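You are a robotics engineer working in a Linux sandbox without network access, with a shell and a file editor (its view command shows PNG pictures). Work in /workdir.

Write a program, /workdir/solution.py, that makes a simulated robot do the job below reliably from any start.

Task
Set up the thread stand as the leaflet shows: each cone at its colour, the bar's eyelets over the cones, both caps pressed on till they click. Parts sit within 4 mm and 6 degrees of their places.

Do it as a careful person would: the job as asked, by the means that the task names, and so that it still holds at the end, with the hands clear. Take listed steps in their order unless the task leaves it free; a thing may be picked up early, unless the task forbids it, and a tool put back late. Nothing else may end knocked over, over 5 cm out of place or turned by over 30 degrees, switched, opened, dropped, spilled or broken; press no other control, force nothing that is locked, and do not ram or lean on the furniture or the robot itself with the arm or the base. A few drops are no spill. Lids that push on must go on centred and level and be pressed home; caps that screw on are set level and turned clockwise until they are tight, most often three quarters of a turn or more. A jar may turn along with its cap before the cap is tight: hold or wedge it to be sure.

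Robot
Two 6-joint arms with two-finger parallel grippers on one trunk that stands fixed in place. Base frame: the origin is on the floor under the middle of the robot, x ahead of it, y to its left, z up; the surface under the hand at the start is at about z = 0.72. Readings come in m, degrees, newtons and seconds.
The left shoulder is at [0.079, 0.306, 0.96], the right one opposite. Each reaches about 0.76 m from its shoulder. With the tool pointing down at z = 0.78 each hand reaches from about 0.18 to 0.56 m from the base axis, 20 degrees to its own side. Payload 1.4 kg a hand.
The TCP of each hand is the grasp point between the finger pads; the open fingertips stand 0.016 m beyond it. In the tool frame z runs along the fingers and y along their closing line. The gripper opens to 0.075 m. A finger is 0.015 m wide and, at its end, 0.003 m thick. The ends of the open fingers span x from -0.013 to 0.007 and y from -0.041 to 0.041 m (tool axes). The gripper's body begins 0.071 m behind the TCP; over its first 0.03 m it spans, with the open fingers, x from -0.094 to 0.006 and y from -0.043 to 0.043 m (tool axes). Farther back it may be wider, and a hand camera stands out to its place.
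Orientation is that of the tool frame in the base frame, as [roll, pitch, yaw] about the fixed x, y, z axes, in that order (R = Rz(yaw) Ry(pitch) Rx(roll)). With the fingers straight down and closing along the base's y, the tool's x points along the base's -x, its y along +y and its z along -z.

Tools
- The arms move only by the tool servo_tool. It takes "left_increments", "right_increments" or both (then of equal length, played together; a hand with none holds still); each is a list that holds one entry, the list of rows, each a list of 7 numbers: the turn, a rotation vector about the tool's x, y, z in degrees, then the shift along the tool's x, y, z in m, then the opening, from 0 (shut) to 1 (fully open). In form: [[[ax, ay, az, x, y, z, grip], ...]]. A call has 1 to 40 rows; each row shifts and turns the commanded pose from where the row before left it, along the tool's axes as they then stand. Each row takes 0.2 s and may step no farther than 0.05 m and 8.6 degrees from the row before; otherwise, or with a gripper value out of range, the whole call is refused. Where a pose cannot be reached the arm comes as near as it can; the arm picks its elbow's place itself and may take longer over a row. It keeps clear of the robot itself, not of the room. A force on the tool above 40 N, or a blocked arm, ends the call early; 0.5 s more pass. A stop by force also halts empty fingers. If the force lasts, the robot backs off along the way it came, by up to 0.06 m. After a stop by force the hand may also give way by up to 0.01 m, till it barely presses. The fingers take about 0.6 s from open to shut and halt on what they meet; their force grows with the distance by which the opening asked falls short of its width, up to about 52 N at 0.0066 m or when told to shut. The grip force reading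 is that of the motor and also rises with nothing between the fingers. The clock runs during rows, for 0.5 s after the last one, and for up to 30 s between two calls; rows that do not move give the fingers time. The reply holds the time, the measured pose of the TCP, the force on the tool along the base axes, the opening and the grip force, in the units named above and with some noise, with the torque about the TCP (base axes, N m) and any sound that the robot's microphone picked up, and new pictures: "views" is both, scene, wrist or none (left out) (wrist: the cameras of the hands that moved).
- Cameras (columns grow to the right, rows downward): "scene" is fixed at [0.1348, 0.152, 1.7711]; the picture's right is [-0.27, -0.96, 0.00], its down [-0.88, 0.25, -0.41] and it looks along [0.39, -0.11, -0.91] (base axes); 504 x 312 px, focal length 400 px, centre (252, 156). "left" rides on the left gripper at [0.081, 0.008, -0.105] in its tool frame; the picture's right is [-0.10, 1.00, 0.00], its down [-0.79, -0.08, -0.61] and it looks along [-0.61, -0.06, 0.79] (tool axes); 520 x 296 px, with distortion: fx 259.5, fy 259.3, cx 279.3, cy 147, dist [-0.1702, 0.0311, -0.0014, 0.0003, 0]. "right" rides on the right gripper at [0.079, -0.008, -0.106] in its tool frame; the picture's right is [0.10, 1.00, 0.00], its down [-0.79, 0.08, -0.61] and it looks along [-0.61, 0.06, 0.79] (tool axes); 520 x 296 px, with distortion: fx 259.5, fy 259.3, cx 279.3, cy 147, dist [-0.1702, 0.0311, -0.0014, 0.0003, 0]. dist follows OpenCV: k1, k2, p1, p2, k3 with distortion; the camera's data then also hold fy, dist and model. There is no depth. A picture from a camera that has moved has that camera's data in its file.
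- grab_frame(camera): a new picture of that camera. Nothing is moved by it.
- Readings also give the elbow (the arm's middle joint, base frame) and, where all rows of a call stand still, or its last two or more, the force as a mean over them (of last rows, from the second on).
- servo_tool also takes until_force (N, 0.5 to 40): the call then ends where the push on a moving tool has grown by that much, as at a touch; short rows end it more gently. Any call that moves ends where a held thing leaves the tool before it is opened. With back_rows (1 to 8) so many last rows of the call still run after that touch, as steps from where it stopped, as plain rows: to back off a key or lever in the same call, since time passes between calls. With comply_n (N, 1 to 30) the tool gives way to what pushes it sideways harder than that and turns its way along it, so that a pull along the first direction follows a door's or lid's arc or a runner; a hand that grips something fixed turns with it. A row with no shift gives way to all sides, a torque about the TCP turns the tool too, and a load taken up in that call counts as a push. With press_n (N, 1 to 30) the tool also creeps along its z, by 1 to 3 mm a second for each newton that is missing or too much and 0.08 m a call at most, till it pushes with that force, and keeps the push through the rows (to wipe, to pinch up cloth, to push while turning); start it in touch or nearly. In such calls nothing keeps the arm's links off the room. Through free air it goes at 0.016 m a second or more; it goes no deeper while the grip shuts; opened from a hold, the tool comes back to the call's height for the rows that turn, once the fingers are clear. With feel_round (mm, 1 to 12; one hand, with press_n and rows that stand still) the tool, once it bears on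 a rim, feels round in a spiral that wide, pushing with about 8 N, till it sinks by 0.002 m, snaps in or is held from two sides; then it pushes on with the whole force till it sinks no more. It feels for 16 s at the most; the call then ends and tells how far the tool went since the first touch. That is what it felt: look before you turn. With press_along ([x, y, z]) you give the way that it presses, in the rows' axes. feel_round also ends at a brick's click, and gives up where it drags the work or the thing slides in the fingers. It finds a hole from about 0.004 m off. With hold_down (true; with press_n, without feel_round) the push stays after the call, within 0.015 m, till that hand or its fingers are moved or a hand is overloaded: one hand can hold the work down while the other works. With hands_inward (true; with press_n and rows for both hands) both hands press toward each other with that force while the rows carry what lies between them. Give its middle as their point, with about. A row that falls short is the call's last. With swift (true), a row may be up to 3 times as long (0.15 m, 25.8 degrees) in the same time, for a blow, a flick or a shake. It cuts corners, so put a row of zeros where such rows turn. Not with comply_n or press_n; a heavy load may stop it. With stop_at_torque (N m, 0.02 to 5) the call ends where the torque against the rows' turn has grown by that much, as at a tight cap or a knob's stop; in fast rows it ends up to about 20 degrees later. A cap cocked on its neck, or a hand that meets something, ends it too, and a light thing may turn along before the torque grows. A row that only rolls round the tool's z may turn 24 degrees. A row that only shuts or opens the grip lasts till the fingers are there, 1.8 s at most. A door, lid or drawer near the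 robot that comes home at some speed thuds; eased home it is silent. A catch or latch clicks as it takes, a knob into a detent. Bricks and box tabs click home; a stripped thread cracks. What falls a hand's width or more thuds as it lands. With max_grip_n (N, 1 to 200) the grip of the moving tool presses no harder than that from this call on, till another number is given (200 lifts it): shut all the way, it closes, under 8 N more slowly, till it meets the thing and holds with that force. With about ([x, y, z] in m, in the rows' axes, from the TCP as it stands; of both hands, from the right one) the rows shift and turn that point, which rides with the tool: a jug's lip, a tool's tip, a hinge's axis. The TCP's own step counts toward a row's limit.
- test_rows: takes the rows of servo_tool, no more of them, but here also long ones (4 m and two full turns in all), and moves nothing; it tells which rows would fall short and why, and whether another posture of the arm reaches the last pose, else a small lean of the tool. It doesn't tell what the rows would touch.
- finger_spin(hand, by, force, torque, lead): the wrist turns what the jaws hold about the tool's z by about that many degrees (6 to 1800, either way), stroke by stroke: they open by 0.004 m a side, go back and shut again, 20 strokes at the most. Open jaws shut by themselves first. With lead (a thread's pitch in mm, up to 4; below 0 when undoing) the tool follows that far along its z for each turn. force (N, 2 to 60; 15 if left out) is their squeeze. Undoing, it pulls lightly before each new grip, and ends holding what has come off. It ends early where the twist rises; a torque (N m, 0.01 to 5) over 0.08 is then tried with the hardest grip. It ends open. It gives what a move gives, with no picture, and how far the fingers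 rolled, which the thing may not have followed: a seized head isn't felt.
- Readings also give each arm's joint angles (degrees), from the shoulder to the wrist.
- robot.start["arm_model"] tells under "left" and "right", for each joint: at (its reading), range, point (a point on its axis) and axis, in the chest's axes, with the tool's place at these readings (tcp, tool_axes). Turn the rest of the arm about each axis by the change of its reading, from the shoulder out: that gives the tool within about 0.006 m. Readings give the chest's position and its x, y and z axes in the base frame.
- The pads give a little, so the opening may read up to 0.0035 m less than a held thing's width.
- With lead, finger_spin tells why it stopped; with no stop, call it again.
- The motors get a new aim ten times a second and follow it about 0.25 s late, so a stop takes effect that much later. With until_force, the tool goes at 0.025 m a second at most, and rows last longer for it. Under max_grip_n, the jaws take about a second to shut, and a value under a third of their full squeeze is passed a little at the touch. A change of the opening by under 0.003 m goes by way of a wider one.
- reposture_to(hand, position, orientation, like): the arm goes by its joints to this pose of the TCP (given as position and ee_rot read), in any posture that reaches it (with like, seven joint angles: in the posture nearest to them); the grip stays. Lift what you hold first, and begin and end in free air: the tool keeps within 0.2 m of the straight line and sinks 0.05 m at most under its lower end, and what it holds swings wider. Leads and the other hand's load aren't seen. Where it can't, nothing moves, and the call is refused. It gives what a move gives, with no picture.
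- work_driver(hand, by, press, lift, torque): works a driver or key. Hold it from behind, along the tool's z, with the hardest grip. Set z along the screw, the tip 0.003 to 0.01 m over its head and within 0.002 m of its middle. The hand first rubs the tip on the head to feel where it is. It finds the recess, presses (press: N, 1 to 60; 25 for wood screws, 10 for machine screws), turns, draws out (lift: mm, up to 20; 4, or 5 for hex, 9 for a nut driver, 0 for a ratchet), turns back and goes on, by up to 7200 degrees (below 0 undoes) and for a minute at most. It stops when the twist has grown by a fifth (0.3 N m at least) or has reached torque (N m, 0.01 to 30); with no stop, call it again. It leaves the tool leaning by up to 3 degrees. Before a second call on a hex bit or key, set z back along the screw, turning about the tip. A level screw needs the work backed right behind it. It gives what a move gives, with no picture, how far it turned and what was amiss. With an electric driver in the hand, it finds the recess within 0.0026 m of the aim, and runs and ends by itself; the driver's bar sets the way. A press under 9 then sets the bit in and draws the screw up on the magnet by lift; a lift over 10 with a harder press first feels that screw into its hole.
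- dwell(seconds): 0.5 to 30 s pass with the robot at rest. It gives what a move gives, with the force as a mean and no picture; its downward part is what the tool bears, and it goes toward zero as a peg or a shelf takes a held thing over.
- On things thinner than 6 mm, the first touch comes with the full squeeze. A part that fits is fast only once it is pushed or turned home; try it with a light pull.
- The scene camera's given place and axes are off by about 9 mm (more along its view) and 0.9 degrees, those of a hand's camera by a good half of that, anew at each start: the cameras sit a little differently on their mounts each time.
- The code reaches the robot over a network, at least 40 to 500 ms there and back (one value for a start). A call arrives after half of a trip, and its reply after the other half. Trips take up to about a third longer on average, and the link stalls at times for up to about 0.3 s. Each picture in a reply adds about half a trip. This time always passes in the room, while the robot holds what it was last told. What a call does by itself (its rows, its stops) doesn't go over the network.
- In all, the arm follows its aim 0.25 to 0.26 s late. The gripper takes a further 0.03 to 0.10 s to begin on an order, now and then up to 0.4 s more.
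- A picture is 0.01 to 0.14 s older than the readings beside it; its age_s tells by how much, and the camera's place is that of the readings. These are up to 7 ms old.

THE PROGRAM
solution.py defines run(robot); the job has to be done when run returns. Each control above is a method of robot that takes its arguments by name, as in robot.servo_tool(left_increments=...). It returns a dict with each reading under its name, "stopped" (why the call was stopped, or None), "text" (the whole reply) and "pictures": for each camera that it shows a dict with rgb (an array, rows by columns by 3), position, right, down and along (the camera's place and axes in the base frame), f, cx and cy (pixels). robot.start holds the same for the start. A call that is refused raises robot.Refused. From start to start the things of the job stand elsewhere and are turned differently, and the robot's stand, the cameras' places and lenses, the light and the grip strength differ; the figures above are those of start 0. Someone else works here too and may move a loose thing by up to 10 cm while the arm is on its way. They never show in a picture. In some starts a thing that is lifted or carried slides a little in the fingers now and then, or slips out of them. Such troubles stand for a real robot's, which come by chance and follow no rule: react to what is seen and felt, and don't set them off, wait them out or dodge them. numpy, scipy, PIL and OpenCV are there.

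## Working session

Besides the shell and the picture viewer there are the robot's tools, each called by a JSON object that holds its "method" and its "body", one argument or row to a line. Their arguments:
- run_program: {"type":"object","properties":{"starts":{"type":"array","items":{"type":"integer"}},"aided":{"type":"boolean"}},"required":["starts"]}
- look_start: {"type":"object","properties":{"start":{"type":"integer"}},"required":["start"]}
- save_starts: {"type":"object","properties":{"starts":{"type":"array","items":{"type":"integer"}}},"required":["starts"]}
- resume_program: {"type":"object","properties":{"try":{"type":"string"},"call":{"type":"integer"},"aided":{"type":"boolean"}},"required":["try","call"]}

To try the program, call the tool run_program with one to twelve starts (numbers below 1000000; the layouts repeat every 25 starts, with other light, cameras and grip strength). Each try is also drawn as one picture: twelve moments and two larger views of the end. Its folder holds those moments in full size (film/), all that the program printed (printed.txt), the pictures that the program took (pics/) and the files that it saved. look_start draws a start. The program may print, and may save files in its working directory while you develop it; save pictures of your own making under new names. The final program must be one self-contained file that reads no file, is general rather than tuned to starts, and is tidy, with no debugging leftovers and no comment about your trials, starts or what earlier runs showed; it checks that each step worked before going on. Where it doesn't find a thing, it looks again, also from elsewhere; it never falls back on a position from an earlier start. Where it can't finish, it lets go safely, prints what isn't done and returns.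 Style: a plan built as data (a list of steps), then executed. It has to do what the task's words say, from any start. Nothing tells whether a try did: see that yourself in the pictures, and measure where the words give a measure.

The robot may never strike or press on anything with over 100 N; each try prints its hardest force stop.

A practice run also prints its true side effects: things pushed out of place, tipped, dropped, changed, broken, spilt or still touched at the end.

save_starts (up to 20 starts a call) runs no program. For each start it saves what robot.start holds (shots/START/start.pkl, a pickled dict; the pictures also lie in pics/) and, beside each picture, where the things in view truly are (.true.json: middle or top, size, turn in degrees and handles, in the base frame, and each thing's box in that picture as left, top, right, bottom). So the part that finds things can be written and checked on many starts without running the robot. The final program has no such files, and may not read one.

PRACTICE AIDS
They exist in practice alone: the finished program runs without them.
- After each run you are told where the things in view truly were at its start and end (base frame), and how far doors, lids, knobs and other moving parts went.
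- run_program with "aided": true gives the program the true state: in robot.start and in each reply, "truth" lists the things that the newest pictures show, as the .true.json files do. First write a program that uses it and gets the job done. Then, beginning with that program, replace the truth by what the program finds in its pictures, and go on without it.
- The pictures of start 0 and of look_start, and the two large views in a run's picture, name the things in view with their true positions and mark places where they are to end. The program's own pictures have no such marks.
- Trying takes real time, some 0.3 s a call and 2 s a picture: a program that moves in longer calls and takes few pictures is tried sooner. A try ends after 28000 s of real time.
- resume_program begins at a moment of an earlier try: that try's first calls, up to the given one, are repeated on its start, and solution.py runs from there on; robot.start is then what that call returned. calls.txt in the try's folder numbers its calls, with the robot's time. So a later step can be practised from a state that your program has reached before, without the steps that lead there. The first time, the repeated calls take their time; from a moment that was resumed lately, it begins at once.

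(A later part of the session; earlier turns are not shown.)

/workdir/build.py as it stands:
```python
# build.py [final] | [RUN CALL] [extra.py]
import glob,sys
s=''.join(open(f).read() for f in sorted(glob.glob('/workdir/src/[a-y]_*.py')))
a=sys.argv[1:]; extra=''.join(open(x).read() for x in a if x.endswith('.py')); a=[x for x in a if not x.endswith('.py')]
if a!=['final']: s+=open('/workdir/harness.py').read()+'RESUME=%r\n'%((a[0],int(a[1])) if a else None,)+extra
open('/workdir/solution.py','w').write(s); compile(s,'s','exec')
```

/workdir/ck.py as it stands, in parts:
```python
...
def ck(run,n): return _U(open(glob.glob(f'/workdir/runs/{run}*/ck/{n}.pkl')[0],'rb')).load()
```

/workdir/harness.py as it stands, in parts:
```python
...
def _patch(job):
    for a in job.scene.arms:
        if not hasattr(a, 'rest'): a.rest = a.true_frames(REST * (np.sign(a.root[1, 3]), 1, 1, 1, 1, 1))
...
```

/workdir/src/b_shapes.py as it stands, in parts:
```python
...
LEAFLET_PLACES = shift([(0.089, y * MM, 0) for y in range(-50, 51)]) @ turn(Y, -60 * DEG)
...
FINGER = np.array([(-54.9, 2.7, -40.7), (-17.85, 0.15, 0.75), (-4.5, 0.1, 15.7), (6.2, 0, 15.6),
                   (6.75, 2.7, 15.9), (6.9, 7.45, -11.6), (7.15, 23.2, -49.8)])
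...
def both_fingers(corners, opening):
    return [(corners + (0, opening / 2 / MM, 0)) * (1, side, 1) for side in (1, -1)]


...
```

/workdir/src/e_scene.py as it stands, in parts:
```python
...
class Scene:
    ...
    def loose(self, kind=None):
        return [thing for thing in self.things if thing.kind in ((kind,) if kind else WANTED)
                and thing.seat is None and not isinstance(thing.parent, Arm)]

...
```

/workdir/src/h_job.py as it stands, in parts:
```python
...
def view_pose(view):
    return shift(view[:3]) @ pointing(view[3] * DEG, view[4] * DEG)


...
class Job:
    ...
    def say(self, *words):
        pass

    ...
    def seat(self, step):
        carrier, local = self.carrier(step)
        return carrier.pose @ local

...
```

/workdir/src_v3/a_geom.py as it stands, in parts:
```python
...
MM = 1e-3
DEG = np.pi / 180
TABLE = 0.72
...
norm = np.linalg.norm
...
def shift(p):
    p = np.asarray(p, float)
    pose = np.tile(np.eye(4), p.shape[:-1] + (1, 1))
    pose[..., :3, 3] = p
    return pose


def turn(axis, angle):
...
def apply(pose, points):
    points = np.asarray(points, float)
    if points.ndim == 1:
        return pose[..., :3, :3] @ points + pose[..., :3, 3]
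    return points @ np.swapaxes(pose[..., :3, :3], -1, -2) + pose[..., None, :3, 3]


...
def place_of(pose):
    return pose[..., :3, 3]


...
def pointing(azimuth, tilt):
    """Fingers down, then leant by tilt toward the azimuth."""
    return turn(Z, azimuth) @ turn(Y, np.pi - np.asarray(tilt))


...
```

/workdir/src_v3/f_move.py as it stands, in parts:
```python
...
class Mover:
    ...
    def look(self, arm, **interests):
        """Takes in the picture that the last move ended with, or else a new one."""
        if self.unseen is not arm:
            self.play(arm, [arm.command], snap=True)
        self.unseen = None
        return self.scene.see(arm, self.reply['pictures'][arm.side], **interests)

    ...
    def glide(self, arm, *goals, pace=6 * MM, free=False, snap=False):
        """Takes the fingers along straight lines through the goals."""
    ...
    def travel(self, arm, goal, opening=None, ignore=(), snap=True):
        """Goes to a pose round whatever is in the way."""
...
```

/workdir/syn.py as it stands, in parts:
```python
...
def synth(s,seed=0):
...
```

```bash
cd /workdir && sed -n 271,510p src/h_job.py; cat harness.py; cat sm.py; cat x2.py
```

```text
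            before = thing.middle[2]
            self.mover.glide(arm, goal @ inverse(thing.local))
            left = thing.middle[2] - apply(goal, thing.shape.middle)[2]
            self.say('lower', (place_of(thing.pose) - place_of(goal)) / MM)
            if left < 3 * MM or before - thing.middle[2] < 0.5 * MM:
                return

    def put_down(self, arm, spot, check=True):
        """Sets the held part down."""
        thing = arm.held
        self.lift(arm)
        self.mover.travel(arm, raised(spot, 0.04 if thing.kind == 'mast' else 0.025) @ inverse(thing.local))
        if check:
            self.check_hold(arm)
        self.lower(arm, raised(spot, -MM))
        self.let_go(arm, None)
        pose = shift((thing.middle - apply(spot, thing.shape.middle)) * (1, 1, 0)) @ spot
        self.scene.belief.reset(thing, None, pose, on_table(thing.shape, pose, 2.5))
        thing.tries = 0
        self.sight(arm, thing)

    # -------- fitting a part

    def post_watch(self, arm, step):
        """Sends the other hand to where its camera sees the held part's lower end from the side."""
        other, mouth = self.scene.other(arm), apply(self.seat(step), entry(step) * UP)
        points = np.concatenate([circle(mouth + height * UP, 0.015) for height in (-0.012, 0.002)])
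        facing = heading(arm.held.pose)
        pose = viewpoint(self.scene, other, points, lambda azimuth, dip, away:
                         (0.3 + np.abs(np.sin(azimuth - facing))) * np.sqrt(np.cos(dip)) / (away + 0.1))
        if pose is not None:
            with contextlib.suppress(Mishap):
                self.mover.travel(other, pose, WIDEST)
                self.say('watch', place_of(pose), norm(place_of(other.camera.pose) - mouth), self.offsets(step, arm.held)[0] / MM)
                self.mover.look(other)
                self.say('watched', self.offsets(step, arm.held)[0] / MM)
                return other
        return None

    def aim(self, arm, step, aside, watch):
        """Holds the part just over the tips, and aside of them as told."""
        for attempt in range(5):
            goal = self.tool_for(arm, step, aside + self.trim + HOVER * UP)
            low = self.offsets(step, arm.held)[:, 2].min() < HOVER + 6 * MM
            self.mover.glide(arm, *[raised(goal, 10 * MM)] * int(low), goal, pace=4 * MM, free=True)
            if watch:
                self.mover.look(watch)
            off = self.offsets(step, arm.held) - aside - HOVER * UP
            self.trim = np.clip(self.trim - 0.5 * off.mean(0), -8 * MM, 8 * MM)
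            self.say('aim', off[0] / MM, '%.1f deg' % (lean(arm.held.pose) / DEG))
            if norm(off[:, :2], axis=1).max() < (step.within + 0.2 * attempt) * MM and off[:, 2].max() < 4 * MM:
                return

    def engage(self, arm, step, aside):
        """Goes down over the tips. True if the part has gone on."""
        reach = min(10 * MM, entry(step))
        for _ in range(2):
            self.mover.glide(arm, self.tool_for(arm, step, aside + self.trim - reach * UP), pace=2.5 * MM, snap=True)
            self.check_hold(arm)
            off = self.offsets(step, arm.held)
            self.say('engage', off[0] / MM)
            if self.mover.clicked or off[:, 2].max() < -0.55 * reach:
                return norm(off[:, :2], axis=1).max() < 7 * MM or self.mover.clicked
            if norm(off[:, :2], axis=1).max() > 5 * MM:
                break
        return False

    def press(self, arm, forces, home):
        """Presses the held part down, harder each time, till it is home."""
        if not home():
            for force in forces:
                self.mover.bear(arm, place_of(arm.held.pose), force)
                self.say('press', force, place_of(arm.held.pose) / MM, self.mover.reply[arm.side + '_wrist_force'])
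                if home():
                    break
            self.mover.bear(arm, place_of(arm.held.pose), 0)

    def thread_on(self, arm, step):
        """Carries the held part over its seat, and takes it down onto it."""
        thing, watch = arm.held, None
        self.lift(arm)
        (cost,), (put,) = rate_seat(self.scene, arm, arm.hold, inverse(thing.local)[None], self.seat(step), entry(step))
        if not np.isfinite(cost):
            raise Mishap(f'the {thing.kind} lies badly in the hand')
        self.mover.travel(arm, raised(put, entry(step) + 0.018) @ inverse(thing.local))
        self.check_hold(arm)
        self.trim = np.zeros(3)
        for attempt, aside in enumerate(ASIDES):
            if attempt == 2:
                watch = self.post_watch(arm, step)
            self.aim(arm, step, aside, watch)
            if self.engage(arm, step, aside):
                break
        else:
            raise Mishap(f'the {thing.kind} does not go on')
        if not self.mover.clicked:
            self.lower(arm, self.tool_for(arm, step, -(entry(step) + MM) * UP) @ thing.local)

        def over_seat():
            return self.offsets(step, thing)[:, 2].max() + entry(step)

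        if step.part == 'cap':
            self.press(arm, PRESSES, lambda: self.mover.clicked)
        else:
            self.press(arm, PRESSES[:2], lambda: over_seat() < 7 * MM)
        if not self.mover.clicked and (step.part == 'cap' or over_seat() > 12 * MM):
            raise Mishap(f'the {thing.kind} does not go home')

    def fit(self, arm, step):
        """Seats the held part, lets go and looks whether it sits."""
        thing, scene = arm.held, self.scene
        carrier, local = self.carrier(step)
        scene.nooks[thing.kind] = [(carrier, local)]
        for tries_left in (2, 1, 0):
            try:
                self.thread_on(arm, step)
                break
            except Mishap as mishap:
                self.say('mishap in fit:', mishap)
                if self.mover.clicked:
                    break
                if not tries_left or not gripping(arm, arm.hold):
                    raise
        self.let_go(arm, carrier)
        local = local if step.part == 'bar' else local @ turn(Z, heading(thing.local))
        scene.belief.reset(thing, carrier, local, spread(np.array([0.5, 0.5, 2]), np.array([0.7, 0.7, 0.3 * (step.part == 'bar')])))
        if self.mover.clicked:
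            self.accept(step, thing)
        interests = dict(focus=thing, shifts=[spread(np.array([1, 1, 10]), np.array([2, 2, 0]))])
        verdict = self.mover.look(arm, **interests).get(thing)
        for side in (40, -40):
            if not verdict and thing in scene.loose():
                verdict = self.look_at(apply(thing.pose, thing.shape.probes[0][1]), side, 0.2, **interests).get(thing)
        self.say('seated', verdict, to_twist(inverse(local) @ thing.local) * UNITS)

    def accept(self, step, thing):
        thing.seat, self.seated[step.part, step.index] = step, thing
        self.scene.nooks.pop(thing.kind, None)
        self.mover.clicked = False

    # -------- the plan

    def free_hands(self):
        """After a mishap: a part that is still held goes back to where it was, and the hands open and draw back."""
        for arm in self.scene.arms:
            with contextlib.suppress(Mishap):
                if arm.held is not None and gripping(arm, arm.hold):
                    self.put_down(arm, self.origin, check=False)
            if arm.held is not None:
                self.scene.astray.add(arm.held.kind)
                self.scene.lose(arm.held)
                arm.held = None
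            with contextlib.suppress(Mishap):
                if arm.grip == 0:
                    self.mover.set_grip(arm, arm.opening + 0.012)
                    self.mover.glide(arm, backed_off(arm.pose, 0.035), snap=True)
                    self.mover.look(arm)

    def open_steps(self, stage):
        """The steps of the stage that aren't done; a cap is done only by its click."""
        for step in stage:
            for thing in self.scene.loose(self.kind_for(step)):
                if (step.part, step.index) not in self.seated and step.part != 'cap' and self.sits(step, thing):
                    self.accept(step, thing)
        return [step for step in stage if (step.part, step.index) not in self.seated]

    def choose(self, steps):
        """The first step for which there is a fair move, else the one with the cheapest."""
        options = []
        for relayed, step in itertools.product((False, True), steps):
            things = self.scene.loose(self.kind_for(step))
            if things:
                options.append((best_move(self.scene, things, self.seat(step), entry(step), relayed), step))
                if options[-1][0].cost < FAIR_COST + relayed:
                    break
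        return min(options, key=lambda option: option[0].cost, default=(None, None))

    def advance(self, steps):
        """Makes one move toward one of the steps, or looks for a part that is missing."""
        scene = self.scene
        missed = [kind for kind in scene.lacking() if kind in scene.leads]
        if missed:
            return self.seek(missed[0])
        move, step = self.choose(steps)
        if move is None or move.thing is None:
            kind = self.kind_for(steps[0])
            if kind in self.sought:
                raise Stuck(f'no {kind} is in sight and in reach')
            self.sought.add(kind)
            scene.astray.add(kind)
            for thing in scene.loose(kind):
                scene.lose(thing)
            return self.seek(kind)
        self.say('==', step[:2], 'direct' if move.spot is None else ('relay', place_of(move.spot), lean(move.spot) / DEG), move.arm.side, move.grip.point, 'cost %.2f' % move.cost, 'tilt %.0f' % (np.arccos(-move.hold[2, 2]) / DEG), place_of(move.thing.pose), 'lean %.0f' % (lean(move.thing.pose) / DEG))
        self.pick(move)
        self.sought.clear()
        self.mover.clicked = False
        if move.spot is None:
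            self.fit(move.arm, step)
        else:
            self.put_down(move.arm, move.spot)
        scene.letdowns.pop()

    def do_stage(self, stage):
        for _ in range(MOST_MOVES):
            steps = self.open_steps(stage)
            if not steps:
                return
            self.checkpoint()
            try:
                self.advance(steps)
            except Mishap as mishap:
                self.say('MISHAP', mishap)
                self.free_hands()
        if self.open_steps(stage):
            raise Stuck(f'the {stage[0].part} step failed again and again')

    def work(self):
        try:
            if self.scene.base is None:
                self.survey()
            for stage in PLAN:
                self.do_stage(stage)
        except Stuck as reason:
            undone = [f'{step.part} {step.index + 1}' for stage in PLAN for step in stage if step[:2] not in self.seated]
            print(f'Stopped, as {reason}. Not done: {", ".join(undone)}.')
        for arm in self.scene.arms:
            with contextlib.suppress(Mishap):
                self.park(arm)


UNITS = np.array([1e3] * 3 + [1 / DEG] * 3)


def run(robot):
    Job(robot).work()

# ======== development harness (not part of the final program)
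import pickle, os, sys, time, traceback, glob
np.set_printoptions(suppress=True, linewidth=170, precision=2)
class _Log:
    def __init__(s, robot): s.r = robot; s.start = robot.start; s.Refused = robot.Refused; s.log = [('start', {}, robot.start)]
    def __getattr__(s, n):
        f = getattr(s.r, n)
        def g(**k):
            try: r = f(**k)
            except s.Refused as e: _say(None, 'REFUSED', n, e); raise
            s.log.append((n, k, r))
            if r.get('stopped'): _say(None, 'STOPPED', r['stopped'])
            for l in r['text'].split('\n'):
                if any(w in l.lower() for w in ('sound', 'click', 'thud', 'heard', 'fell short', 'microphone')): _say(None, 'TEXT', l)
            return r
        return g
class _P(pickle.Pickler):
    def persistent_id(s, o):
        if isinstance(o, _Log): return 'robot'
        if isinstance(o, type) and o.__name__ in globals() and globals()[o.__name__] is o: return 'class ' + o.__name__
class _U(pickle.Unpickler):
    def persistent_load(s, i): return _G['robot'] if i == 'robot' else globals()[i[6:]]
_G = dict(base=0, views=[], notes=[])
def _n(): return _G['base'] + len(_G['robot'].log) - 1
def _say(self, *w): print(_n(), *w, file=_G['out'], flush=True)
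def _checkpoint(self):
    os.makedirs('ck', exist_ok=True); r = self.mover.reply; self.mover.reply = {k: v for k, v in r.items() if k != 'pictures'}
    with open('ck/%d.pkl' % _n(), 'wb') as f: _P(f).dump(self)
    _say(None, 'CHECKPOINT t=%.0f real=%.0f' % (r['time'], time.time() - _G['t0']))
_see = Scene.see
def _see2(self, arm, data, *a, **k):
    _G['notes'] = []; v = _see(self, arm, data, *a, **k)
    _G['views'].append(dict(n=_n(), side=arm.side, data=data, camera=arm.camera.pose.copy(), mount=arm.camera.local.copy(), opening=arm.opening, notes=_G['notes'],
        things=[(t.kind, t.pose.copy(), v.get(t), isinstance(t.parent, Arm), t.seat is not None) for t in self.things]))
    bad = [n for n in _G['notes'] if n[3] >= 0 and n[5] in [id(t) for t, x in v.items() if x is False]]
    if bad: _say(None, '   misses', [n[:5] for n in bad])
    return v
Scene.see = _see2; Job.say = _say; Job.checkpoint = _checkpoint
Scene.note = lambda s, t, f, b, sh: _G['notes'].append((t.kind, round(float(f.score), 2), f.count, round(float(b), 1), round(sh, 2), id(t)))
def _patch(job):
    for a in job.scene.arms:
        if not hasattr(a, 'rest'): a.rest = a.true_frames(REST * (np.sign(a.root[1, 3]), 1, 1, 1, 1, 1))
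def run(robot):
    robot = _G['robot'] = _Log(robot); _G['out'] = open('out.txt', 'w'); _G['t0'] = time.time()
    try:
        if RESUME:
            _G['base'] = RESUME[1]; job = _U(open('/workdir/runs/%s/ck/%d.pkl' % RESUME, 'rb')).load()
            _patch(job)
        else: job = Job(robot)
        job.work()
    except BaseException as e:
        traceback.print_exc(file=_G['out']); print('ENDED BY', repr(e)[:200])
    finally:
        pickle.dump([(n, k, {a: b for a, b in r.items() if a != 'pictures' or i == 0}) for i, (n, k, r) in enumerate(robot.log)], open('log.pkl', 'wb'))
        pickle.dump(_G['views'], open('views.pkl', 'wb')); _say(None, 'END real=%.0f' % (time.time() - _G['t0'])); _G['out'].close()
# sm.py RUN... : short summary of out.txt
import sys,glob,re
for a in sys.argv[1:]:
  for d in sorted(glob.glob(f'/workdir/runs/{a}*')):
    L=open(d+'/out.txt').read().split('\n'); print('#####',d.split('/')[-1],L[-2]); cur=None; out=[]
    for l in L:
        w=l.split(' ',2)
        if len(w)<2: continue
        k=w[1]
        if k=='==':
            m=re.match(r"(\d+) == \('(\w+)', (\d)\) (\S+).* (right|left) (\(.*\)) cost (\S+) tilt (\d+)",l)
            out.append(f"\n{m[1]} {m[2]}{m[3]} {m[5][0]} {'' if m[4]=='direct' else 'RELAY '}c{m[7]} t{m[8]} "+(l[l.index('lean'):]+' ' if not l.endswith(('lean 0','lean 1')) else ''))
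        elif k in('grasp','aim','engage','lower','press'): out.append(k[0])
        elif k=='held':
            v=[float(x) for x in re.findall(r'-?\d+\.?\d*(?:e-?\d+)?',l.split('[')[1])]
            if 'True' not in l or max(map(abs,v))>1.5: out.append(' {'+l+'} ')
        elif k=='seated':
            v=[float(x) for x in re.findall(r'-?\d+\.?\d*(?:e-?\d+)?',l.split('[')[1])]
            if 'True' not in l or max(map(abs,v))>1.6: out.append(' {'+l+'} ')
        elif k in('CHECKPOINT','opening','view','END'): pass
        elif 'snap' in l: out.append('*')
        else: out.append(' {'+l[:200]+'} ')
    s=''.join(out).split('\n'); print(' | '.join(x for x in s if x))

# forced drops (experiment)
_start=int(os.getcwd().split('start')[-1])
DROPS={1:{'pad':0.85,'holder':0.5,'cone':0.45,'mast':0.4,'bar':0.6,'cap':0.4},
       4:{'pad':0.4,'holder':0.9,'cone':0.9,'mast':0.9,'bar':0.9,'cap':0.7}}.get(_start,{})
_travel=Mover.travel; _trace=Mover.trace
def _travel2(self,arm,*a,**k):
    _G['drop']=arm.held is not None and DROPS.pop(arm.held.kind.split()[-1],None)
    try: _travel(self,arm,*a,**k)
    finally: _G['drop']=None
def _trace2(self,arm,path,free,snap):
    share=_G.pop('drop',None)
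    if not share: return _trace(self,arm,path,free,snap)
    P=place_of(forward(np.array(path))[:,6]); d=np.r_[0,np.cumsum(norm(np.diff(P,axis=0),axis=1))]; k=max(2,int(np.searchsorted(d,share*d[-1])))
    _trace(self,arm,path[:k],False,False); arm.grip=min(1,(arm.opening+0.012)/WIDEST); _trace(self,arm,path[k:k+2],False,False); self.set_grip(arm,0)
    _say(None,'FORCED DROP',arm.held.kind,place_of(arm.held.pose)); arm.command,arm.adrift=arm.command,True
    raise Mishap('the held thing left the tool')
Mover.travel=_travel2; Mover.trace=_trace2
```

```bash
cd /workdir && cat syn.py; cat sub.py ck.py dev.py; python sm.py 019_start34 019_start41 | sed -E 's/\{[0-9]+ held True [^}]*\}/h/g; s/np\.(float|int)64//g'; ls shots | head -40; nproc
```

```text
exec(open("/workdir/t12.py").read().split("if __name__")[0])
BASES=pickle.load(open('/workdir/bases.pkl','rb'))
LEAF={9:12,16:16}
def synth(s,seed=0):
    d=pickle.load(open(f'/workdir/shots/{s}/start.pkl','rb')); ff=Scene.find_fingers; Scene.find_fingers=lambda *a:None
    J=Job(type('R',(),{'start':d})); Scene.find_fingers=ff; S=J.scene; rng=np.random.default_rng(seed*100+s); th={}
    for a in S.arms:
        if seed: a.errors[:6]=rng.normal(0,2*DEG,6)
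        a.q=REST*(np.sign(a.root[1,3]),1,1,1,1,1); a.refresh()
    for f in glob.glob(f'/workdir/shots/{s}/pics/*.true.json'):
        for t in json.load(open(f))['things']: th[(t['name'],tuple(t['centre']))]=t
    z=spread(0,0); S.base=S.add('base',None,shift((*BASES[s][:2],TABLE)),z)
    S.leaflet=S.add('leaflet',S.base,LEAFLET_PLACES[50+LEAF.get(s,0)],z); S.add('walls',S.base,np.eye(4),z); S.add('trunk',None,np.eye(4),z); S.threads=np.eye(4)
    cones=list(CONES); masts=[]
    for (n,c),t in th.items():
        P=shift((*c[:2],TABLE)); k={'cone pad':'pad','cone holder':'holder','mast cap':'cap'}.get(n)
        if n=='thread cone': k=cones.pop(0)
        if n=='guide bar': k='bar'; P=P@turn(Z,(t['yaw']+90)*DEG)@shift((0.0255,0,0))
        if n=='mast': masts.append(np.array(c[:2]))
        if k: S.add(k,None,P,z).sightings=5
    if len(masts)==2:
        r=S.add('rack',None,shift((*(masts[0]+masts[1])/2,TABLE))@turn(Z,bearing(masts[0]-masts[1])-np.pi/2),z)
        for seat in RACK_SEATS: S.add('mast',r,shift(np.array(seat)*MM),z).sightings=5
    return J
def plan_brief(J,limit=0.8):
    S=J.scene; out=[]
    for stage in PLAN:
        n=0
        while steps:=[s for s in stage if (s.part,s.index) not in J.seated]:
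            n+=1; have=[s for s in steps if S.loose(J.kind_for(s))]
            m,step=J.choose(have) if have else (None,steps[0])
            if m is None or m.thing is None or n>9:
                if have: out.append(f'FAIL {step.part} {[apply(inverse(S.base.pose),place_of(t.pose))[:2]/MM for t in S.loose(J.kind_for(step))]}')
                direct=True; t=(S.loose(J.kind_for(step)) or [S.add(J.kind_for(step),None,np.eye(4),spread(0,0))])[0]
            else:
                direct=m.spot is None; t=m.thing
                if m.cost>limit or not direct: out.append(f"{step.part}{step.index}{'' if direct else 'R'} c{m.cost:.2f}"+(f" g{GRIPS[t.kind].index(m.grip)}" if m.grip in GRIPS[t.kind] else ' drag'))
            if direct: t.parent,t.local=J.carrier(step); t.seat=step; J.seated[step.part,step.index]=t
            else: t.parent,t.local=None,m.spot
    return '; '.join(out)
if __name__=='__main__':
    for s in (map(int,sys.argv[2:]) if sys.argv[2:] else range(25)):
        J=synth(s,int(sys.argv[1])); print(s,J.scene.lacking(),plan_brief(J),flush=True)
def sub(f,a,b):
    s=open('/workdir/src/'+f).read(); assert s.count(a)==1,(f,a,s.count(a)); open('/workdir/src/'+f,'w').write(s.replace(a,b))
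exec(open("/workdir/dev.py").read())
class _U(pickle.Unpickler):
    def persistent_load(s, i): return None if i == 'robot' else globals()[i[6:]]
def ck(run,n): return _U(open(glob.glob(f'/workdir/runs/{run}*/ck/{n}.pkl')[0],'rb')).load()
import glob,pickle,json,sys,os,time
for _f in sorted(glob.glob('/workdir/src/[a-y]_*.py')): exec(compile(open(_f).read(),_f,'exec'))
np.set_printoptions(suppress=True,linewidth=170,precision=2)
from lv import sheet
U=np.array([1e3]*3+[1/DEG]*3)
def load(run): return pickle.load(open(glob.glob(f'/workdir/runs/{run}*/log.pkl')[0],'rb'))
def draw(pic,items,s=2,crop=None,text=''):
    im=cv2.resize(pic.rgb.astype(np.uint8)[...,::-1],None,fx=s,fy=s,interpolation=cv2.INTER_CUBIC)
    for shape,T,*o in items:
        col=o[1] if len(o)>1 else (0,255,0)
        for u in pic.outline(shape,T,o[0] if o else ())[1]: cv2.circle(im,tuple(np.round(((u+.5)*s-.5)*8).astype(int)),6,col,-1,cv2.LINE_AA,3)
    if crop is not None:
        x0,y0,x1,y1=[int(max(0,c*s)) for c in crop]; im=im[y0:y1,x0:x1]
    im=np.ascontiguousarray(im[::-1,::-1]); cv2.putText(im,text,(3,14),0,0.5,(0,255,255),1); return im
##### 019_start34 136 END real=724
15 pad0 l c0.56 t40 gaael | 26 pad1 r c0.46 t45 gaael {38    misses [('base', 0.79, 270, 2.1, 0.59)]}  | 38 pad2 r c0.38 t40 gaeeaaaeel | 54 pad3 r c0.70 t45 g h ael | 64 holder0 l c0.29 t30 g {70    misses [('base', 0.76, 341, 1.5, 0.74)]} aael | 76 holder1 r c0.13 t40 gaae h eaaaee {92 watch [0.46 0.26 0.89] 0.3302964471599375 [-0.11 -0.45 -4.24]}  {92 watched [ 0.26 -0.17 -4.28]} aaeeaaaeeaaaeeaael | 122 holder2 r c0.30 t50 gael {133 seek holder [ 0.78 -0.36  0.73]}  {134 look at [ 0.78 -0.36  0.74] right 0 [ 0.51 -0.34  0.93]}  {135 look at [ 0.78 -0.36  0.73] right -30 [ 0.63 -0.29  0.78]}  {136 found True [(array([ 0.79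, -0.36,  0.74]), (0.0324423001881278), (2))]} 
##### 019_start41 101 END real=491
15 pad0 r c0.46 t35 gael | 25 pad1 r c0.24 t25 ggael | 36 pad2 r c0.21 t15  {37    misses [('pad', 0.12, 81, 5.3, -1), ('pad', 0.17, 81, 15.9, -1), ('pad', 0.03, 81, 0.3, 1.0)]}  {38 MISHAP the pad is not where it was}  | 38 pad2 r c0.22 t15 gggael | 50 pad3 r c0.22 t25 ggg h aeel | 63 holder0 r c0.23 t40 gaael | 74 holder1 r c0.04 t25 gggaael | 87 holder2 r c0.09 t40 ggael {98 seek holder [ 0.67 -0.21  0.73]}  {99 look at [ 0.67 -0.21  0.74] right 0 [ 0.48 -0.24  0.93]}  {100 look at [ 0.67 -0.21  0.73] right -30 [ 0.49 -0.24  0.86]}  {101 found True [(array([ 0.67, -0.21,  0.74]), (0.010175164401327715), (2))]} 
0
1
10
11
12
13
14
15
16
17
18
19
2
20
21
22
23
24
3
4
5
6
7
8
9
2
```

```bash
cd /workdir && cat x1.py | head -40; cat t12.py | head -30; cat ov.py lv.py; cat > t27.py <<'E'
exec(open("/workdir/syn.py").read().split("if __name__=='__main__':\n    for s in (map")[0])
import collections
R=collections.defaultdict(list)
for s in range(25):
    J=synth(s); S=J.scene
    for t in S.loose():
        d=min(norm((t.middle-place_of(a.root))[:2]) for a in S.arms); R[t.kind.split()[-1]].append((round(d*1000),s))
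for k,v in R.items(): v.sort(); print(k,len(v),v[:3],v[-10:])
E
python t27.py
```

```text
def _work(self):
    m=self.mover; robot=m.robot
    def tour(arm,tag):
        lags=[]
        for view in VIEWS[arm.side]+VIEWS[arm.side][-2::-1]:
            arm.lead=np.array([-FRICTION,FRICTION])
            m.travel(arm,view_pose(view),snap=False)
            lags.append(arm.command-arm.q)
        lags=np.array(lags)/DEG
        print(tag,arm.side,'mean lag',lags.mean(0),'mid',(lags.max(0)+lags.min(0))/2)
    for arm in self.scene.arms:
        tour(arm,'plain')
        for k in range(2):
            q0=arm.q.copy(); m.anchor(arm); print(m.reply['time'],[l for l in m.reply['text'].split('\n') if not l.startswith(('left_','right_','chest','time'))])
            arm.follow(m.reply); print('moved',(arm.q-q0)/DEG); arm.command=q0
            tour(arm,'anchored')
        print(m.play(arm,[arm.q+np.array([0,0.2,-0.2,0,0,0])],until_force=0.5))
        tour(arm,'after stop')
        q0=arm.q.copy(); m.anchor(arm); arm.follow(m.reply); arm.command=q0
        tour(arm,'anchored')
        m.travel(arm,arm.rest[6],snap=False)
Job.work=_work
exec(open("dev.py").read())
def surveyed(run):
    L=load(run); R=type('R',(),{'start':L[0][2]}); J=Job(R); S=J.scene; A={a.side:a for a in S.arms}
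    for i in [4,5,3,1,2,6,10,11,9,7,8,12]:
        r=L[i][2]; h=list(r['pictures'])[0]; a=A[h]; a.q=a.joints_in(L[i-1][2]); a.follow(r); S.see(a,r['pictures'][h],hunt=WANTED)
    for a in S.arms: a.q=REST*(np.sign(a.root[1,3]),1,1,1,1,1); a.refresh()
    return J
def tilt_of(m): return TILTS[np.abs(hold_for(m.grip,TILTS)-m.hold).sum((1,2)).argmin()]/DEG
def plan_all(J,stages=PLAN):
    S=J.scene
    for stage in stages:
        n=0
        while steps:=[s for s in stage if (s.part,s.index) not in J.seated]:
            t0=time.time(); m,step=J.choose(steps); n+=1
            if m is None or m.thing is None or n>9:
                print('  FAIL',steps[0][:2],[place_of(t.pose) for t in S.loose(J.kind_for(steps[0]))],end=';'); step=steps[0]; direct=True; t=(S.loose(J.kind_for(step)) or [S.add(J.kind_for(step),None,np.eye(4),spread(0,0))])[0]
            else:
                direct=m.spot is None; t=m.thing
                print(' ',step.part,step.index,'' if direct else 'RELAY',m.arm.side[0],GRIPS[t.kind].index(m.grip) or '','c%.2f t%.0f %.0fs'%(m.cost,tilt_of(m),time.time()-t0),'' if direct else (place_of(m.spot),round(lean(m.spot)/DEG)),end=';')
            if direct: t.parent,t.local=J.carrier(step); t.seat=step; J.seated[step.part,step.index]=t
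            else: t.parent,t.local=None,m.spot
        print()
if __name__=='__main__':
  for run in sys.argv[1:]:
    t0=time.time(); J=surveyed(run); S=J.scene
    print(run,place_of(S.base.pose),'%.0fs'%(time.time()-t0),'lack',S.lacking(),'n',len(S.things),'astray',S.astray,S.leads.keys())
    pickle.dump([(t.kind,t.pose) for t in S.things],open(f'/tmp/sv_{run}.pkl','wb'))
    plan_all(J)
# ov.py RUN scale cols n[@x0,y0,x1,y1] ... : pictures with the believed outlines (green ok, red miss, blue unknown)
exec(open("/workdir/dev.py").read())
def views(run): return pickle.load(open(glob.glob(f'/workdir/runs/{run}*/views.pkl')[0],'rb'))
def vpic(v):
    p=Picture(v['data']); p.mask_gripper(inverse(v['mount']),v['opening']); back=inverse(v['camera'])
    T=[(SHAPES[k],back@P,1.5*MM) for k,P,*_ in v['things']]
    return p,[(k,T[i][1],[t for j,t in enumerate(T) if j!=i],ok,held,seat) for i,(k,P,ok,held,seat) in enumerate(v['things']) if k not in FIXTURES]
if __name__=='__main__':
    V=views(sys.argv[1]); ims=[]
    for a in sys.argv[4:]:
        n,*c=a.split('@'); v=[v for v in V if v['n']<=int(n)][-1]; p,I=vpic(v); crop=None
        if c: x0,y0,x1,y1=map(int,c[0].split(',')); crop=(520-x1,296-y1,520-x0,296-y0)
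        ims.append(draw(p,[(SHAPES[k],T,bl,{True:(0,255,0),False:(0,0,255),None:(255,128,0)}[ok]) for k,T,bl,ok,*_ in I],float(sys.argv[2]),crop,f"{v['n']} {v['side']}"))
    sheet(ims,int(sys.argv[3]))
import sys, cv2, numpy as np, pickle
# lv.py run scale cols idx[:cam][@x0,y0,x1,y1] ... (crop in raw pixel coords; hand pictures shown turned upright)
def sheet(ims,cols,out='v/a.png'):
    H=max(i.shape[0] for i in ims); W=max(i.shape[1] for i in ims)
    o=np.zeros(((len(ims)+cols-1)//cols*H,cols*W,3),np.uint8)
    for k,i in enumerate(ims): o[k//cols*H:k//cols*H+i.shape[0],k%cols*W:k%cols*W+i.shape[1]]=i
    cv2.imwrite(out,o)
if __name__=='__main__':
    import glob
    L=pickle.load(open(glob.glob(f'runs/{sys.argv[1]}*/log.pkl')[0],'rb')); s=float(sys.argv[2]); ims=[]
    for a in sys.argv[4:]:
        crop=None
        if '@' in a: a,c=a.split('@'); crop=list(map(int,c.split(',')))
        i,*cam=a.split(':')
        for c,p in L[int(i)][2].get('pictures',{}).items():
            if cam and c!=cam[0]: continue
            im=p['rgb'][...,::-1]
            if crop: im=im[crop[1]:crop[3],crop[0]:crop[2]]
            if c!='scene': im=im[::-1,::-1]
            im=cv2.resize(im,None,fx=s,fy=s,interpolation=cv2.INTER_CUBIC)
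            cv2.putText(im,f'{i} {c}',(3,14),0,0.5,(0,255,255),1); ims.append(im)
    sheet(ims,int(sys.argv[3]))
pad 100 [(254, 1), (261, 23), (263, 23)] [(623, 13), (626, 4), (630, 0), (633, 8), (635, 3), (636, 8), (647, 20), (650, 9), (669, 24), (690, 19)]
holder 100 [(247, 10), (252, 8), (261, 5)] [(630, 2), (630, 11), (637, 24), (645, 16), (651, 6), (672, 15), (682, 12), (689, 7), (696, 13), (732, 9)]
cone 100 [(269, 8), (269, 10), (275, 22)] [(484, 7), (487, 15), (490, 13), (494, 13), (496, 6), (500, 7), (507, 17), (513, 19), (531, 19), (582, 9)]
bar 25 [(333, 8), (385, 0), (387, 10)] [(425, 24), (430, 2), (436, 12), (436, 15), (438, 11), (438, 20), (448, 9), (450, 4), (464, 13), (469, 19)]
cap 25 [(237, 5), (290, 3), (308, 0)] [(375, 19), (380, 21), (384, 17), (385, 12), (396, 20), (402, 18), (413, 24), (415, 15), (425, 7), (487, 4)]
rack 25 [(496, 22), (524, 1), (531, 10)] [(598, 16), (603, 14), (605, 13), (609, 17), (612, 2), (616, 15), (627, 6), (635, 11), (670, 19), (690, 9)]
mast 50 [(494, 22), (502, 22), (522, 1)] [(620, 14), (622, 2), (622, 6), (633, 6), (635, 11), (637, 11), (656, 19), (671, 9), (685, 19), (709, 9)]
```

```bash
cd /workdir && ls runs/019_start34/ck; cat > t28.py <<'E'
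exec(open("/workdir/ck.py").read())
J=ck('019_start34',133); S=J.scene
for t in S.things: print(t.kind,place_of(t.pose),t.seat and t.seat[:2])
E
python t28.py; python ov.py 019_start34 1.5 2 134 135; ls runs/019_start34 runs/019_start34/film
```

```text
122.pkl
133.pkl
136.pkl
15.pkl
26.pkl
38.pkl
54.pkl
64.pkl
76.pkl
base [0.55 0.06 0.72] None
leaflet [0.64 0.06 0.72] None
walls [0.55 0.06 0.72] None
trunk [0. 0. 0.] None
pad [0.55 0.02 0.73] ('pad', 2)
pad [ 0.55 -0.05  0.73] ('pad', 3)
pad [0.55 0.1  0.73] ('pad', 1)
pad [0.55 0.17 0.73] ('pad', 0)
holder [0.55 0.17 0.74] ('holder', 0)
holder [0.55 0.1  0.74] ('holder', 1)
holder [0.55 0.02 0.74] ('holder', 2)
bar [0.47 0.06 0.72] None
cap [ 0.56 -0.25  0.72] None
blue cone [0.43 0.32 0.72] None
white cone [0.45 0.24 0.72] None
holder [ 0.78 -0.36  0.72] None
cap [ 0.39 -0.36  0.72] None
red cone [0.63 0.38 0.72] None
brown cone [0.46 0.42 0.72] None
rack [0.74 0.38 0.72] None
mast [0.73 0.35 0.72] None
mast [0.76 0.41 0.72] None
runs/019_start34:
calls.txt
ck
film
film.png
log.pkl
out.txt
pics
printed.txt
solution.py
views.pkl

runs/019_start34/film:
00_0s.png
01_25s.png
02_47s.png
03_81s.png
04_112s.png
05_137s.png
06_177s.png
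07_210s.png
08_266s.png
09_333s.png
10_392s.png
11_485s.png
```

View /workdir/v/a.png

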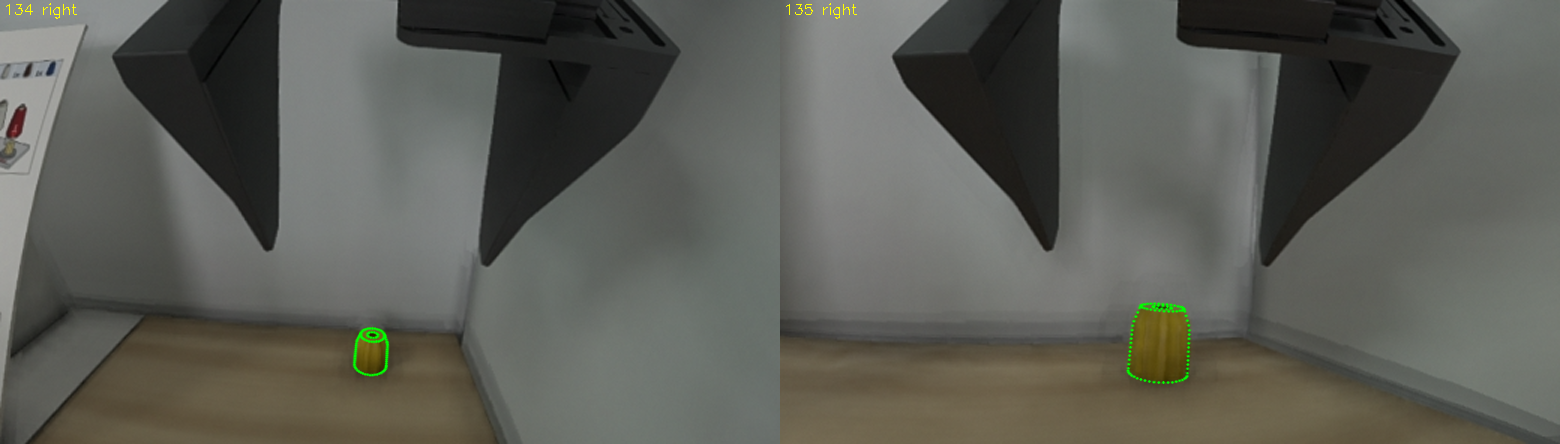

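```bash
cd /workdir && cat > x3.py <<'E'

def _work(self):
    m=self.mover; S=self.scene; arm=S.arms[0]; m.reply=m.robot.start
    CAM=np.array([80,0,-106])*MM
    for tilt,roll,xy in ((72,0,(0.76,-0.29)),(64,0,(0.76,-0.29)),(70,25,(0.76,-0.29)),(70,-25,(0.76,-0.29))):
        R=pointing(2*DEG,tilt*DEG)@turn(Z,roll*DEG)
        def at(h): return shift((*xy,TABLE+h-apply(R,CAM)[2]))@R
        m.travel(arm,at(0.05),0.045); m.look(arm)
        m.glide(arm,at(0.032),free=True,snap=True); m.look(arm)
        for h in np.arange(30,0,-2.5)*MM:
            try: m.glide(arm,at(h))
            except Mishap as e: self.say('mishap',e); break
            low=apply(arm.pose,np.concatenate(both_fingers(FINGER,arm.opening))*MM)[:,2].min()-TABLE
            self.say(tilt,roll,'goal %.1f cam %.1f lens %.1f finger %.1f'%(h/MM,(apply(arm.pose,CAM)[2]-TABLE)/MM,(place_of(arm.camera.pose)[2]-TABLE)/MM,low/MM),(arm.command-arm.q)/DEG,m.reply['right_wrist_force'])
            if norm(arm.strain)>0.7*DEG or low<4*MM: break
        m.look(arm); self.say('after look cam %.1f lens %.1f'%((apply(arm.pose,CAM)[2]-TABLE)/MM,(place_of(arm.camera.pose)[2]-TABLE)/MM),place_of(arm.camera.local)/MM)
        m.glide(arm,at(0.05))
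    left=S.arms[1]
    m.travel(arm,shift((0.52,-0.13,0.92))@pointing(20*DEG,70*DEG),0.045)
    for v in ((0.33,0.10,0.93,-45,55),(0.42,0.12,0.95,-75,50)):
        with contextlib.suppress(Mishap):
            m.travel(left,view_pose(v)); m.look(left)
Job.work=_work
E
python build.py 019_start34 133 x3.py
```

```text
(no output)
```

{"method": "resume_program", "body": {
  "try": "019_start34",
  "call": 133
}}

```text
start 34: the program ran to its end; ended at 589 s after 60 calls; force stops 0; side effects: none; picture: runs/020_start34/film.png
truly, at the start (base frame, m): cone pad middle [0.535, -0.139, 0.724], turned -65.0 degrees; cone holder middle [0.486, -0.331, 0.735], turned -167.0 degrees; thread cone middle [0.436, 0.327, 0.767], turned 113.0 degrees; cone pad middle [0.543, -0.399, 0.724], turned -49.0 degrees; cone holder middle [0.79, -0.354, 0.735], turned -28.0 degrees; thread cone middle [0.458, 0.432, 0.767], turned 102.0 degrees; cone pad middle [0.708, -0.249, 0.724], turned 44.0 degrees; cone holder middle [0.456, -0.141, 0.735], turned -168.0 degrees; thread cone middle [0.457, 0.245, 0.767], turned 115.0 degrees; cone pad middle [0.455, -0.253, 0.724], turned 3.0 degrees; cone holder middle [0.465, -0.394, 0.735], turned 22.0 degrees; thread cone middle [0.635, 0.387, 0.767], turned -130.0 degrees; mast middle [0.759, 0.42, 0.817], turned -25.0 degrees; mast middle [0.729, 0.355, 0.817], turned -25.0 degrees; guide bar middle [0.444, 0.07, 0.726], turned -90.0 degrees; mast cap middle [0.394, -0.354, 0.728], turned 66.0 degrees
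truly, at the end (base frame, m): cone pad middle [0.557, 0.181, 0.738], turned -27.0 degrees; cone holder middle [0.556, 0.107, 0.757], turned -117.0 degrees; thread cone middle [0.436, 0.327, 0.767], turned 113.0 degrees; cone pad middle [0.555, -0.044, 0.738], turned 50.0 degrees; cone holder middle [0.79, -0.354, 0.735], turned -28.0 degrees; thread cone middle [0.458, 0.432, 0.767], turned 102.0 degrees; cone pad middle [0.556, 0.031, 0.738], turned 62.0 degrees; cone holder middle [0.556, 0.182, 0.757], turned -133.0 degrees; thread cone middle [0.457, 0.245, 0.767], turned 115.0 degrees; cone pad middle [0.555, 0.106, 0.738], turned 53.0 degrees; cone holder middle [0.555, 0.031, 0.757], turned 99.0 degrees; thread cone middle [0.635, 0.387, 0.767], turned -130.0 degrees; mast middle [0.759, 0.42, 0.817], turned -25.0 degrees; mast middle [0.729, 0.355, 0.817], turned -25.0 degrees; guide bar middle [0.444, 0.07, 0.726], turned -90.0 degrees; mast cap middle [0.394, -0.354, 0.728], turned 66.0 degrees
ENDED BY AttributeError("'Scene' object has no attribute 'leaflet'")
```

```bash
cd /workdir && python - <<'E'
s=open('harness.py').read()
a="def _patch(job):\n"
b=a+"""    S = job.scene
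    if not hasattr(S, 'leaflet'):
        S.leaflet = [t for t in S.things if t.kind == 'leaflet'][0]; S.leaflet_votes = -100 * np.abs(place_of(LEAFLET_PLACES)[:, Y]); S.leaflet.local = LEAFLET_PLACES[50]
"""
if "hasattr(S, 'leaflet')" not in s: open('harness.py','w').write(s.replace(a,b))
E
python build.py 019_start34 133 x3.py; tail -5 runs/020_start34/out.txt
```

```text
  File "solution.py", line 1114, in place_leaflet
    back, blockers = inverse(camera.pose), self.blockers(camera, without=self.leaflet)
                                                                         ^^^^^^^^^^^^
AttributeError: 'Scene' object has no attribute 'leaflet'
193 END real=138
```

{"method": "resume_program", "body": {
  "try": "019_start34",
  "call": 133
}}

```text
start 34: the program ran to its end; ended at 559 s after 42 calls; force stops 0; side effects: none; picture: runs/021_start34/film.png
truly, at the start (base frame, m): cone pad middle [0.535, -0.139, 0.724], turned -65.0 degrees; cone holder middle [0.486, -0.331, 0.735], turned -167.0 degrees; thread cone middle [0.436, 0.327, 0.767], turned 113.0 degrees; cone pad middle [0.543, -0.399, 0.724], turned -49.0 degrees; cone holder middle [0.79, -0.354, 0.735], turned -28.0 degrees; thread cone middle [0.458, 0.432, 0.767], turned 102.0 degrees; cone pad middle [0.708, -0.249, 0.724], turned 44.0 degrees; cone holder middle [0.456, -0.141, 0.735], turned -168.0 degrees; thread cone middle [0.457, 0.245, 0.767], turned 115.0 degrees; cone pad middle [0.455, -0.253, 0.724], turned 3.0 degrees; cone holder middle [0.465, -0.394, 0.735], turned 22.0 degrees; thread cone middle [0.635, 0.387, 0.767], turned -130.0 degrees; mast middle [0.759, 0.42, 0.817], turned -25.0 degrees; mast middle [0.729, 0.355, 0.817], turned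 -25.0 degrees; guide bar middle [0.444, 0.07, 0.726], turned -90.0 degrees; mast cap middle [0.394, -0.354, 0.728], turned 66.0 degrees
truly, at the end (base frame, m): cone pad middle [0.557, 0.181, 0.738], turned -27.0 degrees; cone holder middle [0.556, 0.107, 0.757], turned -117.0 degrees; thread cone middle [0.436, 0.327, 0.767], turned 113.0 degrees; cone pad middle [0.555, -0.044, 0.738], turned 50.0 degrees; cone holder middle [0.79, -0.354, 0.735], turned -28.0 degrees; thread cone middle [0.458, 0.432, 0.767], turned 102.0 degrees; cone pad middle [0.556, 0.031, 0.738], turned 62.0 degrees; cone holder middle [0.556, 0.182, 0.757], turned -133.0 degrees; thread cone middle [0.457, 0.245, 0.767], turned 115.0 degrees; cone pad middle [0.555, 0.106, 0.738], turned 53.0 degrees; cone holder middle [0.555, 0.031, 0.757], turned 99.0 degrees; thread cone middle [0.635, 0.387, 0.767], turned -130.0 degrees; mast middle [0.759, 0.42, 0.817], turned -25.0 degrees; mast middle [0.729, 0.355, 0.817], turned -25.0 degrees; guide bar middle [0.444, 0.07, 0.726], turned -90.0 degrees; mast cap middle [0.394, -0.354, 0.728], turned 66.0 degrees
```

```bash
cd /workdir && cat runs/021_start34/out.txt | cut -c1-170
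```

```text
136 72 0 goal 30.0 cam 29.4 lens 27.0 finger 61.6 [ 0.06  1.6  -1.56  0.93 -0.66 -0.23] [-4.4, -0.5, 2.6]
137 72 0 goal 27.5 cam 27.0 lens 24.6 finger 58.6 [ 0.06  1.75 -1.69  0.92 -0.69  0.2 ] [-4.8, -0.7, 2.5]
138 72 0 goal 25.0 cam 22.5 lens 20.0 finger 54.4 [-0.23  1.52 -1.82 -0.07 -0.57 -0.37] [-6.8, 0.1, 2.3]
139 72 0 goal 22.5 cam 20.1 lens 17.7 finger 51.9 [-0.24  1.39 -1.51  0.95  0.44  0.09] [-7.7, -0.5, 2.8]
140 72 0 goal 20.0 cam 18.5 lens 16.0 finger 50.1 [-0.3   1.42 -1.57  1.01 -0.46 -0.47] [-8.3, 0.4, 3.2]
141 72 0 goal 17.5 cam 17.2 lens 14.8 finger 49.6 [-0.26  1.61 -1.67 -0.22  0.46 -0.43] [-7.2, 0.1, 3.2]
142 72 0 goal 15.0 cam 17.0 lens 14.6 finger 49.4 [ 0.12  2.02 -1.87  0.88 -0.56  0.26] [-4.3, -0.8, 3.9]
143 72 0 goal 12.5 cam 16.7 lens 14.3 finger 48.9 [ 0.27  2.19 -1.73  0.67 -0.49 -0.35] [-6.9, -0.8, 5.9]
144 72 0 goal 10.0 cam 17.2 lens 14.8 finger 51.1 [ 0.13  2.41 -1.74 -0.36  0.42  0.24] [-8.3, -0.5, 6.0]
145 72 0 goal 7.5 cam 17.0 lens 14.6 finger 50.8 [-0.39  2.78 -1.96  0.7  -0.46 -0.49] [-8.8, 0.6, 6.4]
146 after look cam 16.6 lens 14.2 [  80.73   -1.69 -100.41]
150 64 0 goal 30.0 cam 25.6 lens 22.5 finger 37.6 [-0.32  1.78 -2.31  1.51  0.56 -0.36] [-9.4, 0.0, 2.2]
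151 after look cam 25.8 lens 22.7 [  80.73   -1.69 -100.41]
155 70 25 goal 30.0 cam 27.5 lens 24.3 finger 38.1 [-0.36  1.55 -1.99  1.21 -0.41 -0.58] [-8.3, 1.3, 3.1]
156 70 25 goal 27.5 cam 25.0 lens 21.8 finger 35.6 [ 0.07  1.6  -2.18  1.37  0.18 -0.36] [-7.5, -0.4, 2.3]
157 70 25 goal 25.0 cam 23.3 lens 20.1 finger 33.0 [-0.23  1.65 -2.03  1.06 -0.29  0.19] [-7.2, 0.2, 2.5]
158 70 25 goal 22.5 cam 23.2 lens 20.0 finger 35.3 [ 0.05  1.78 -1.84  0.04  0.22 -0.39] [-4.2, -0.1, 2.8]
159 70 25 goal 20.0 cam 18.4 lens 15.2 finger 29.0 [-0.01  1.82 -2.03  1.02 -0.88  0.24] [-13.8, -1.0, 6.0]
160 70 25 goal 17.5 cam 18.4 lens 15.2 finger 29.1 [-0.37  1.93 -1.68  1.02 -0.22 -0.49] [-10.0, 1.5, 5.1]
161 70 25 goal 15.0 cam 19.4 lens 16.3 finger 32.4 [-0.34  2.35 -1.75  0.1   0.49 -0.53] [-3.3, 0.4, 4.7]
162 70 25 goal 12.5 cam 19.3 lens 16.2 finger 32.2 [ 0.09  2.42 -1.49  0.84 -0.22 -0.51] [-9.6, -0.3, 6.7]
163 70 25 goal 10.0 cam 18.8 lens 15.7 finger 31.8 [ 0.33  2.74  0.16 -0.28  0.92 -0.17] [4.1, -1.9, 7.7]
164 after look cam 18.9 lens 15.8 [  80.73   -1.68 -100.42]
168 70 -25 goal 30.0 cam 25.2 lens 23.3 finger 34.9 [-0.38  1.67 -2.    0.88 -0.66  0.28] [-8.4, -0.2, 2.7]
169 70 -25 goal 27.5 cam 26.1 lens 24.3 finger 37.1 [-0.35  1.7  -2.17 -0.01 -0.53 -0.45] [-5.8, 0.6, 2.6]
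170 70 -25 goal 25.0 cam 23.3 lens 21.4 finger 33.5 [ 0.05  1.86 -2.29  1.04  0.05  0.08] [-8.9, -0.8, 3.8]
171 after look cam 23.3 lens 21.5 [  80.74   -1.67 -100.41]
175 END real=91
```

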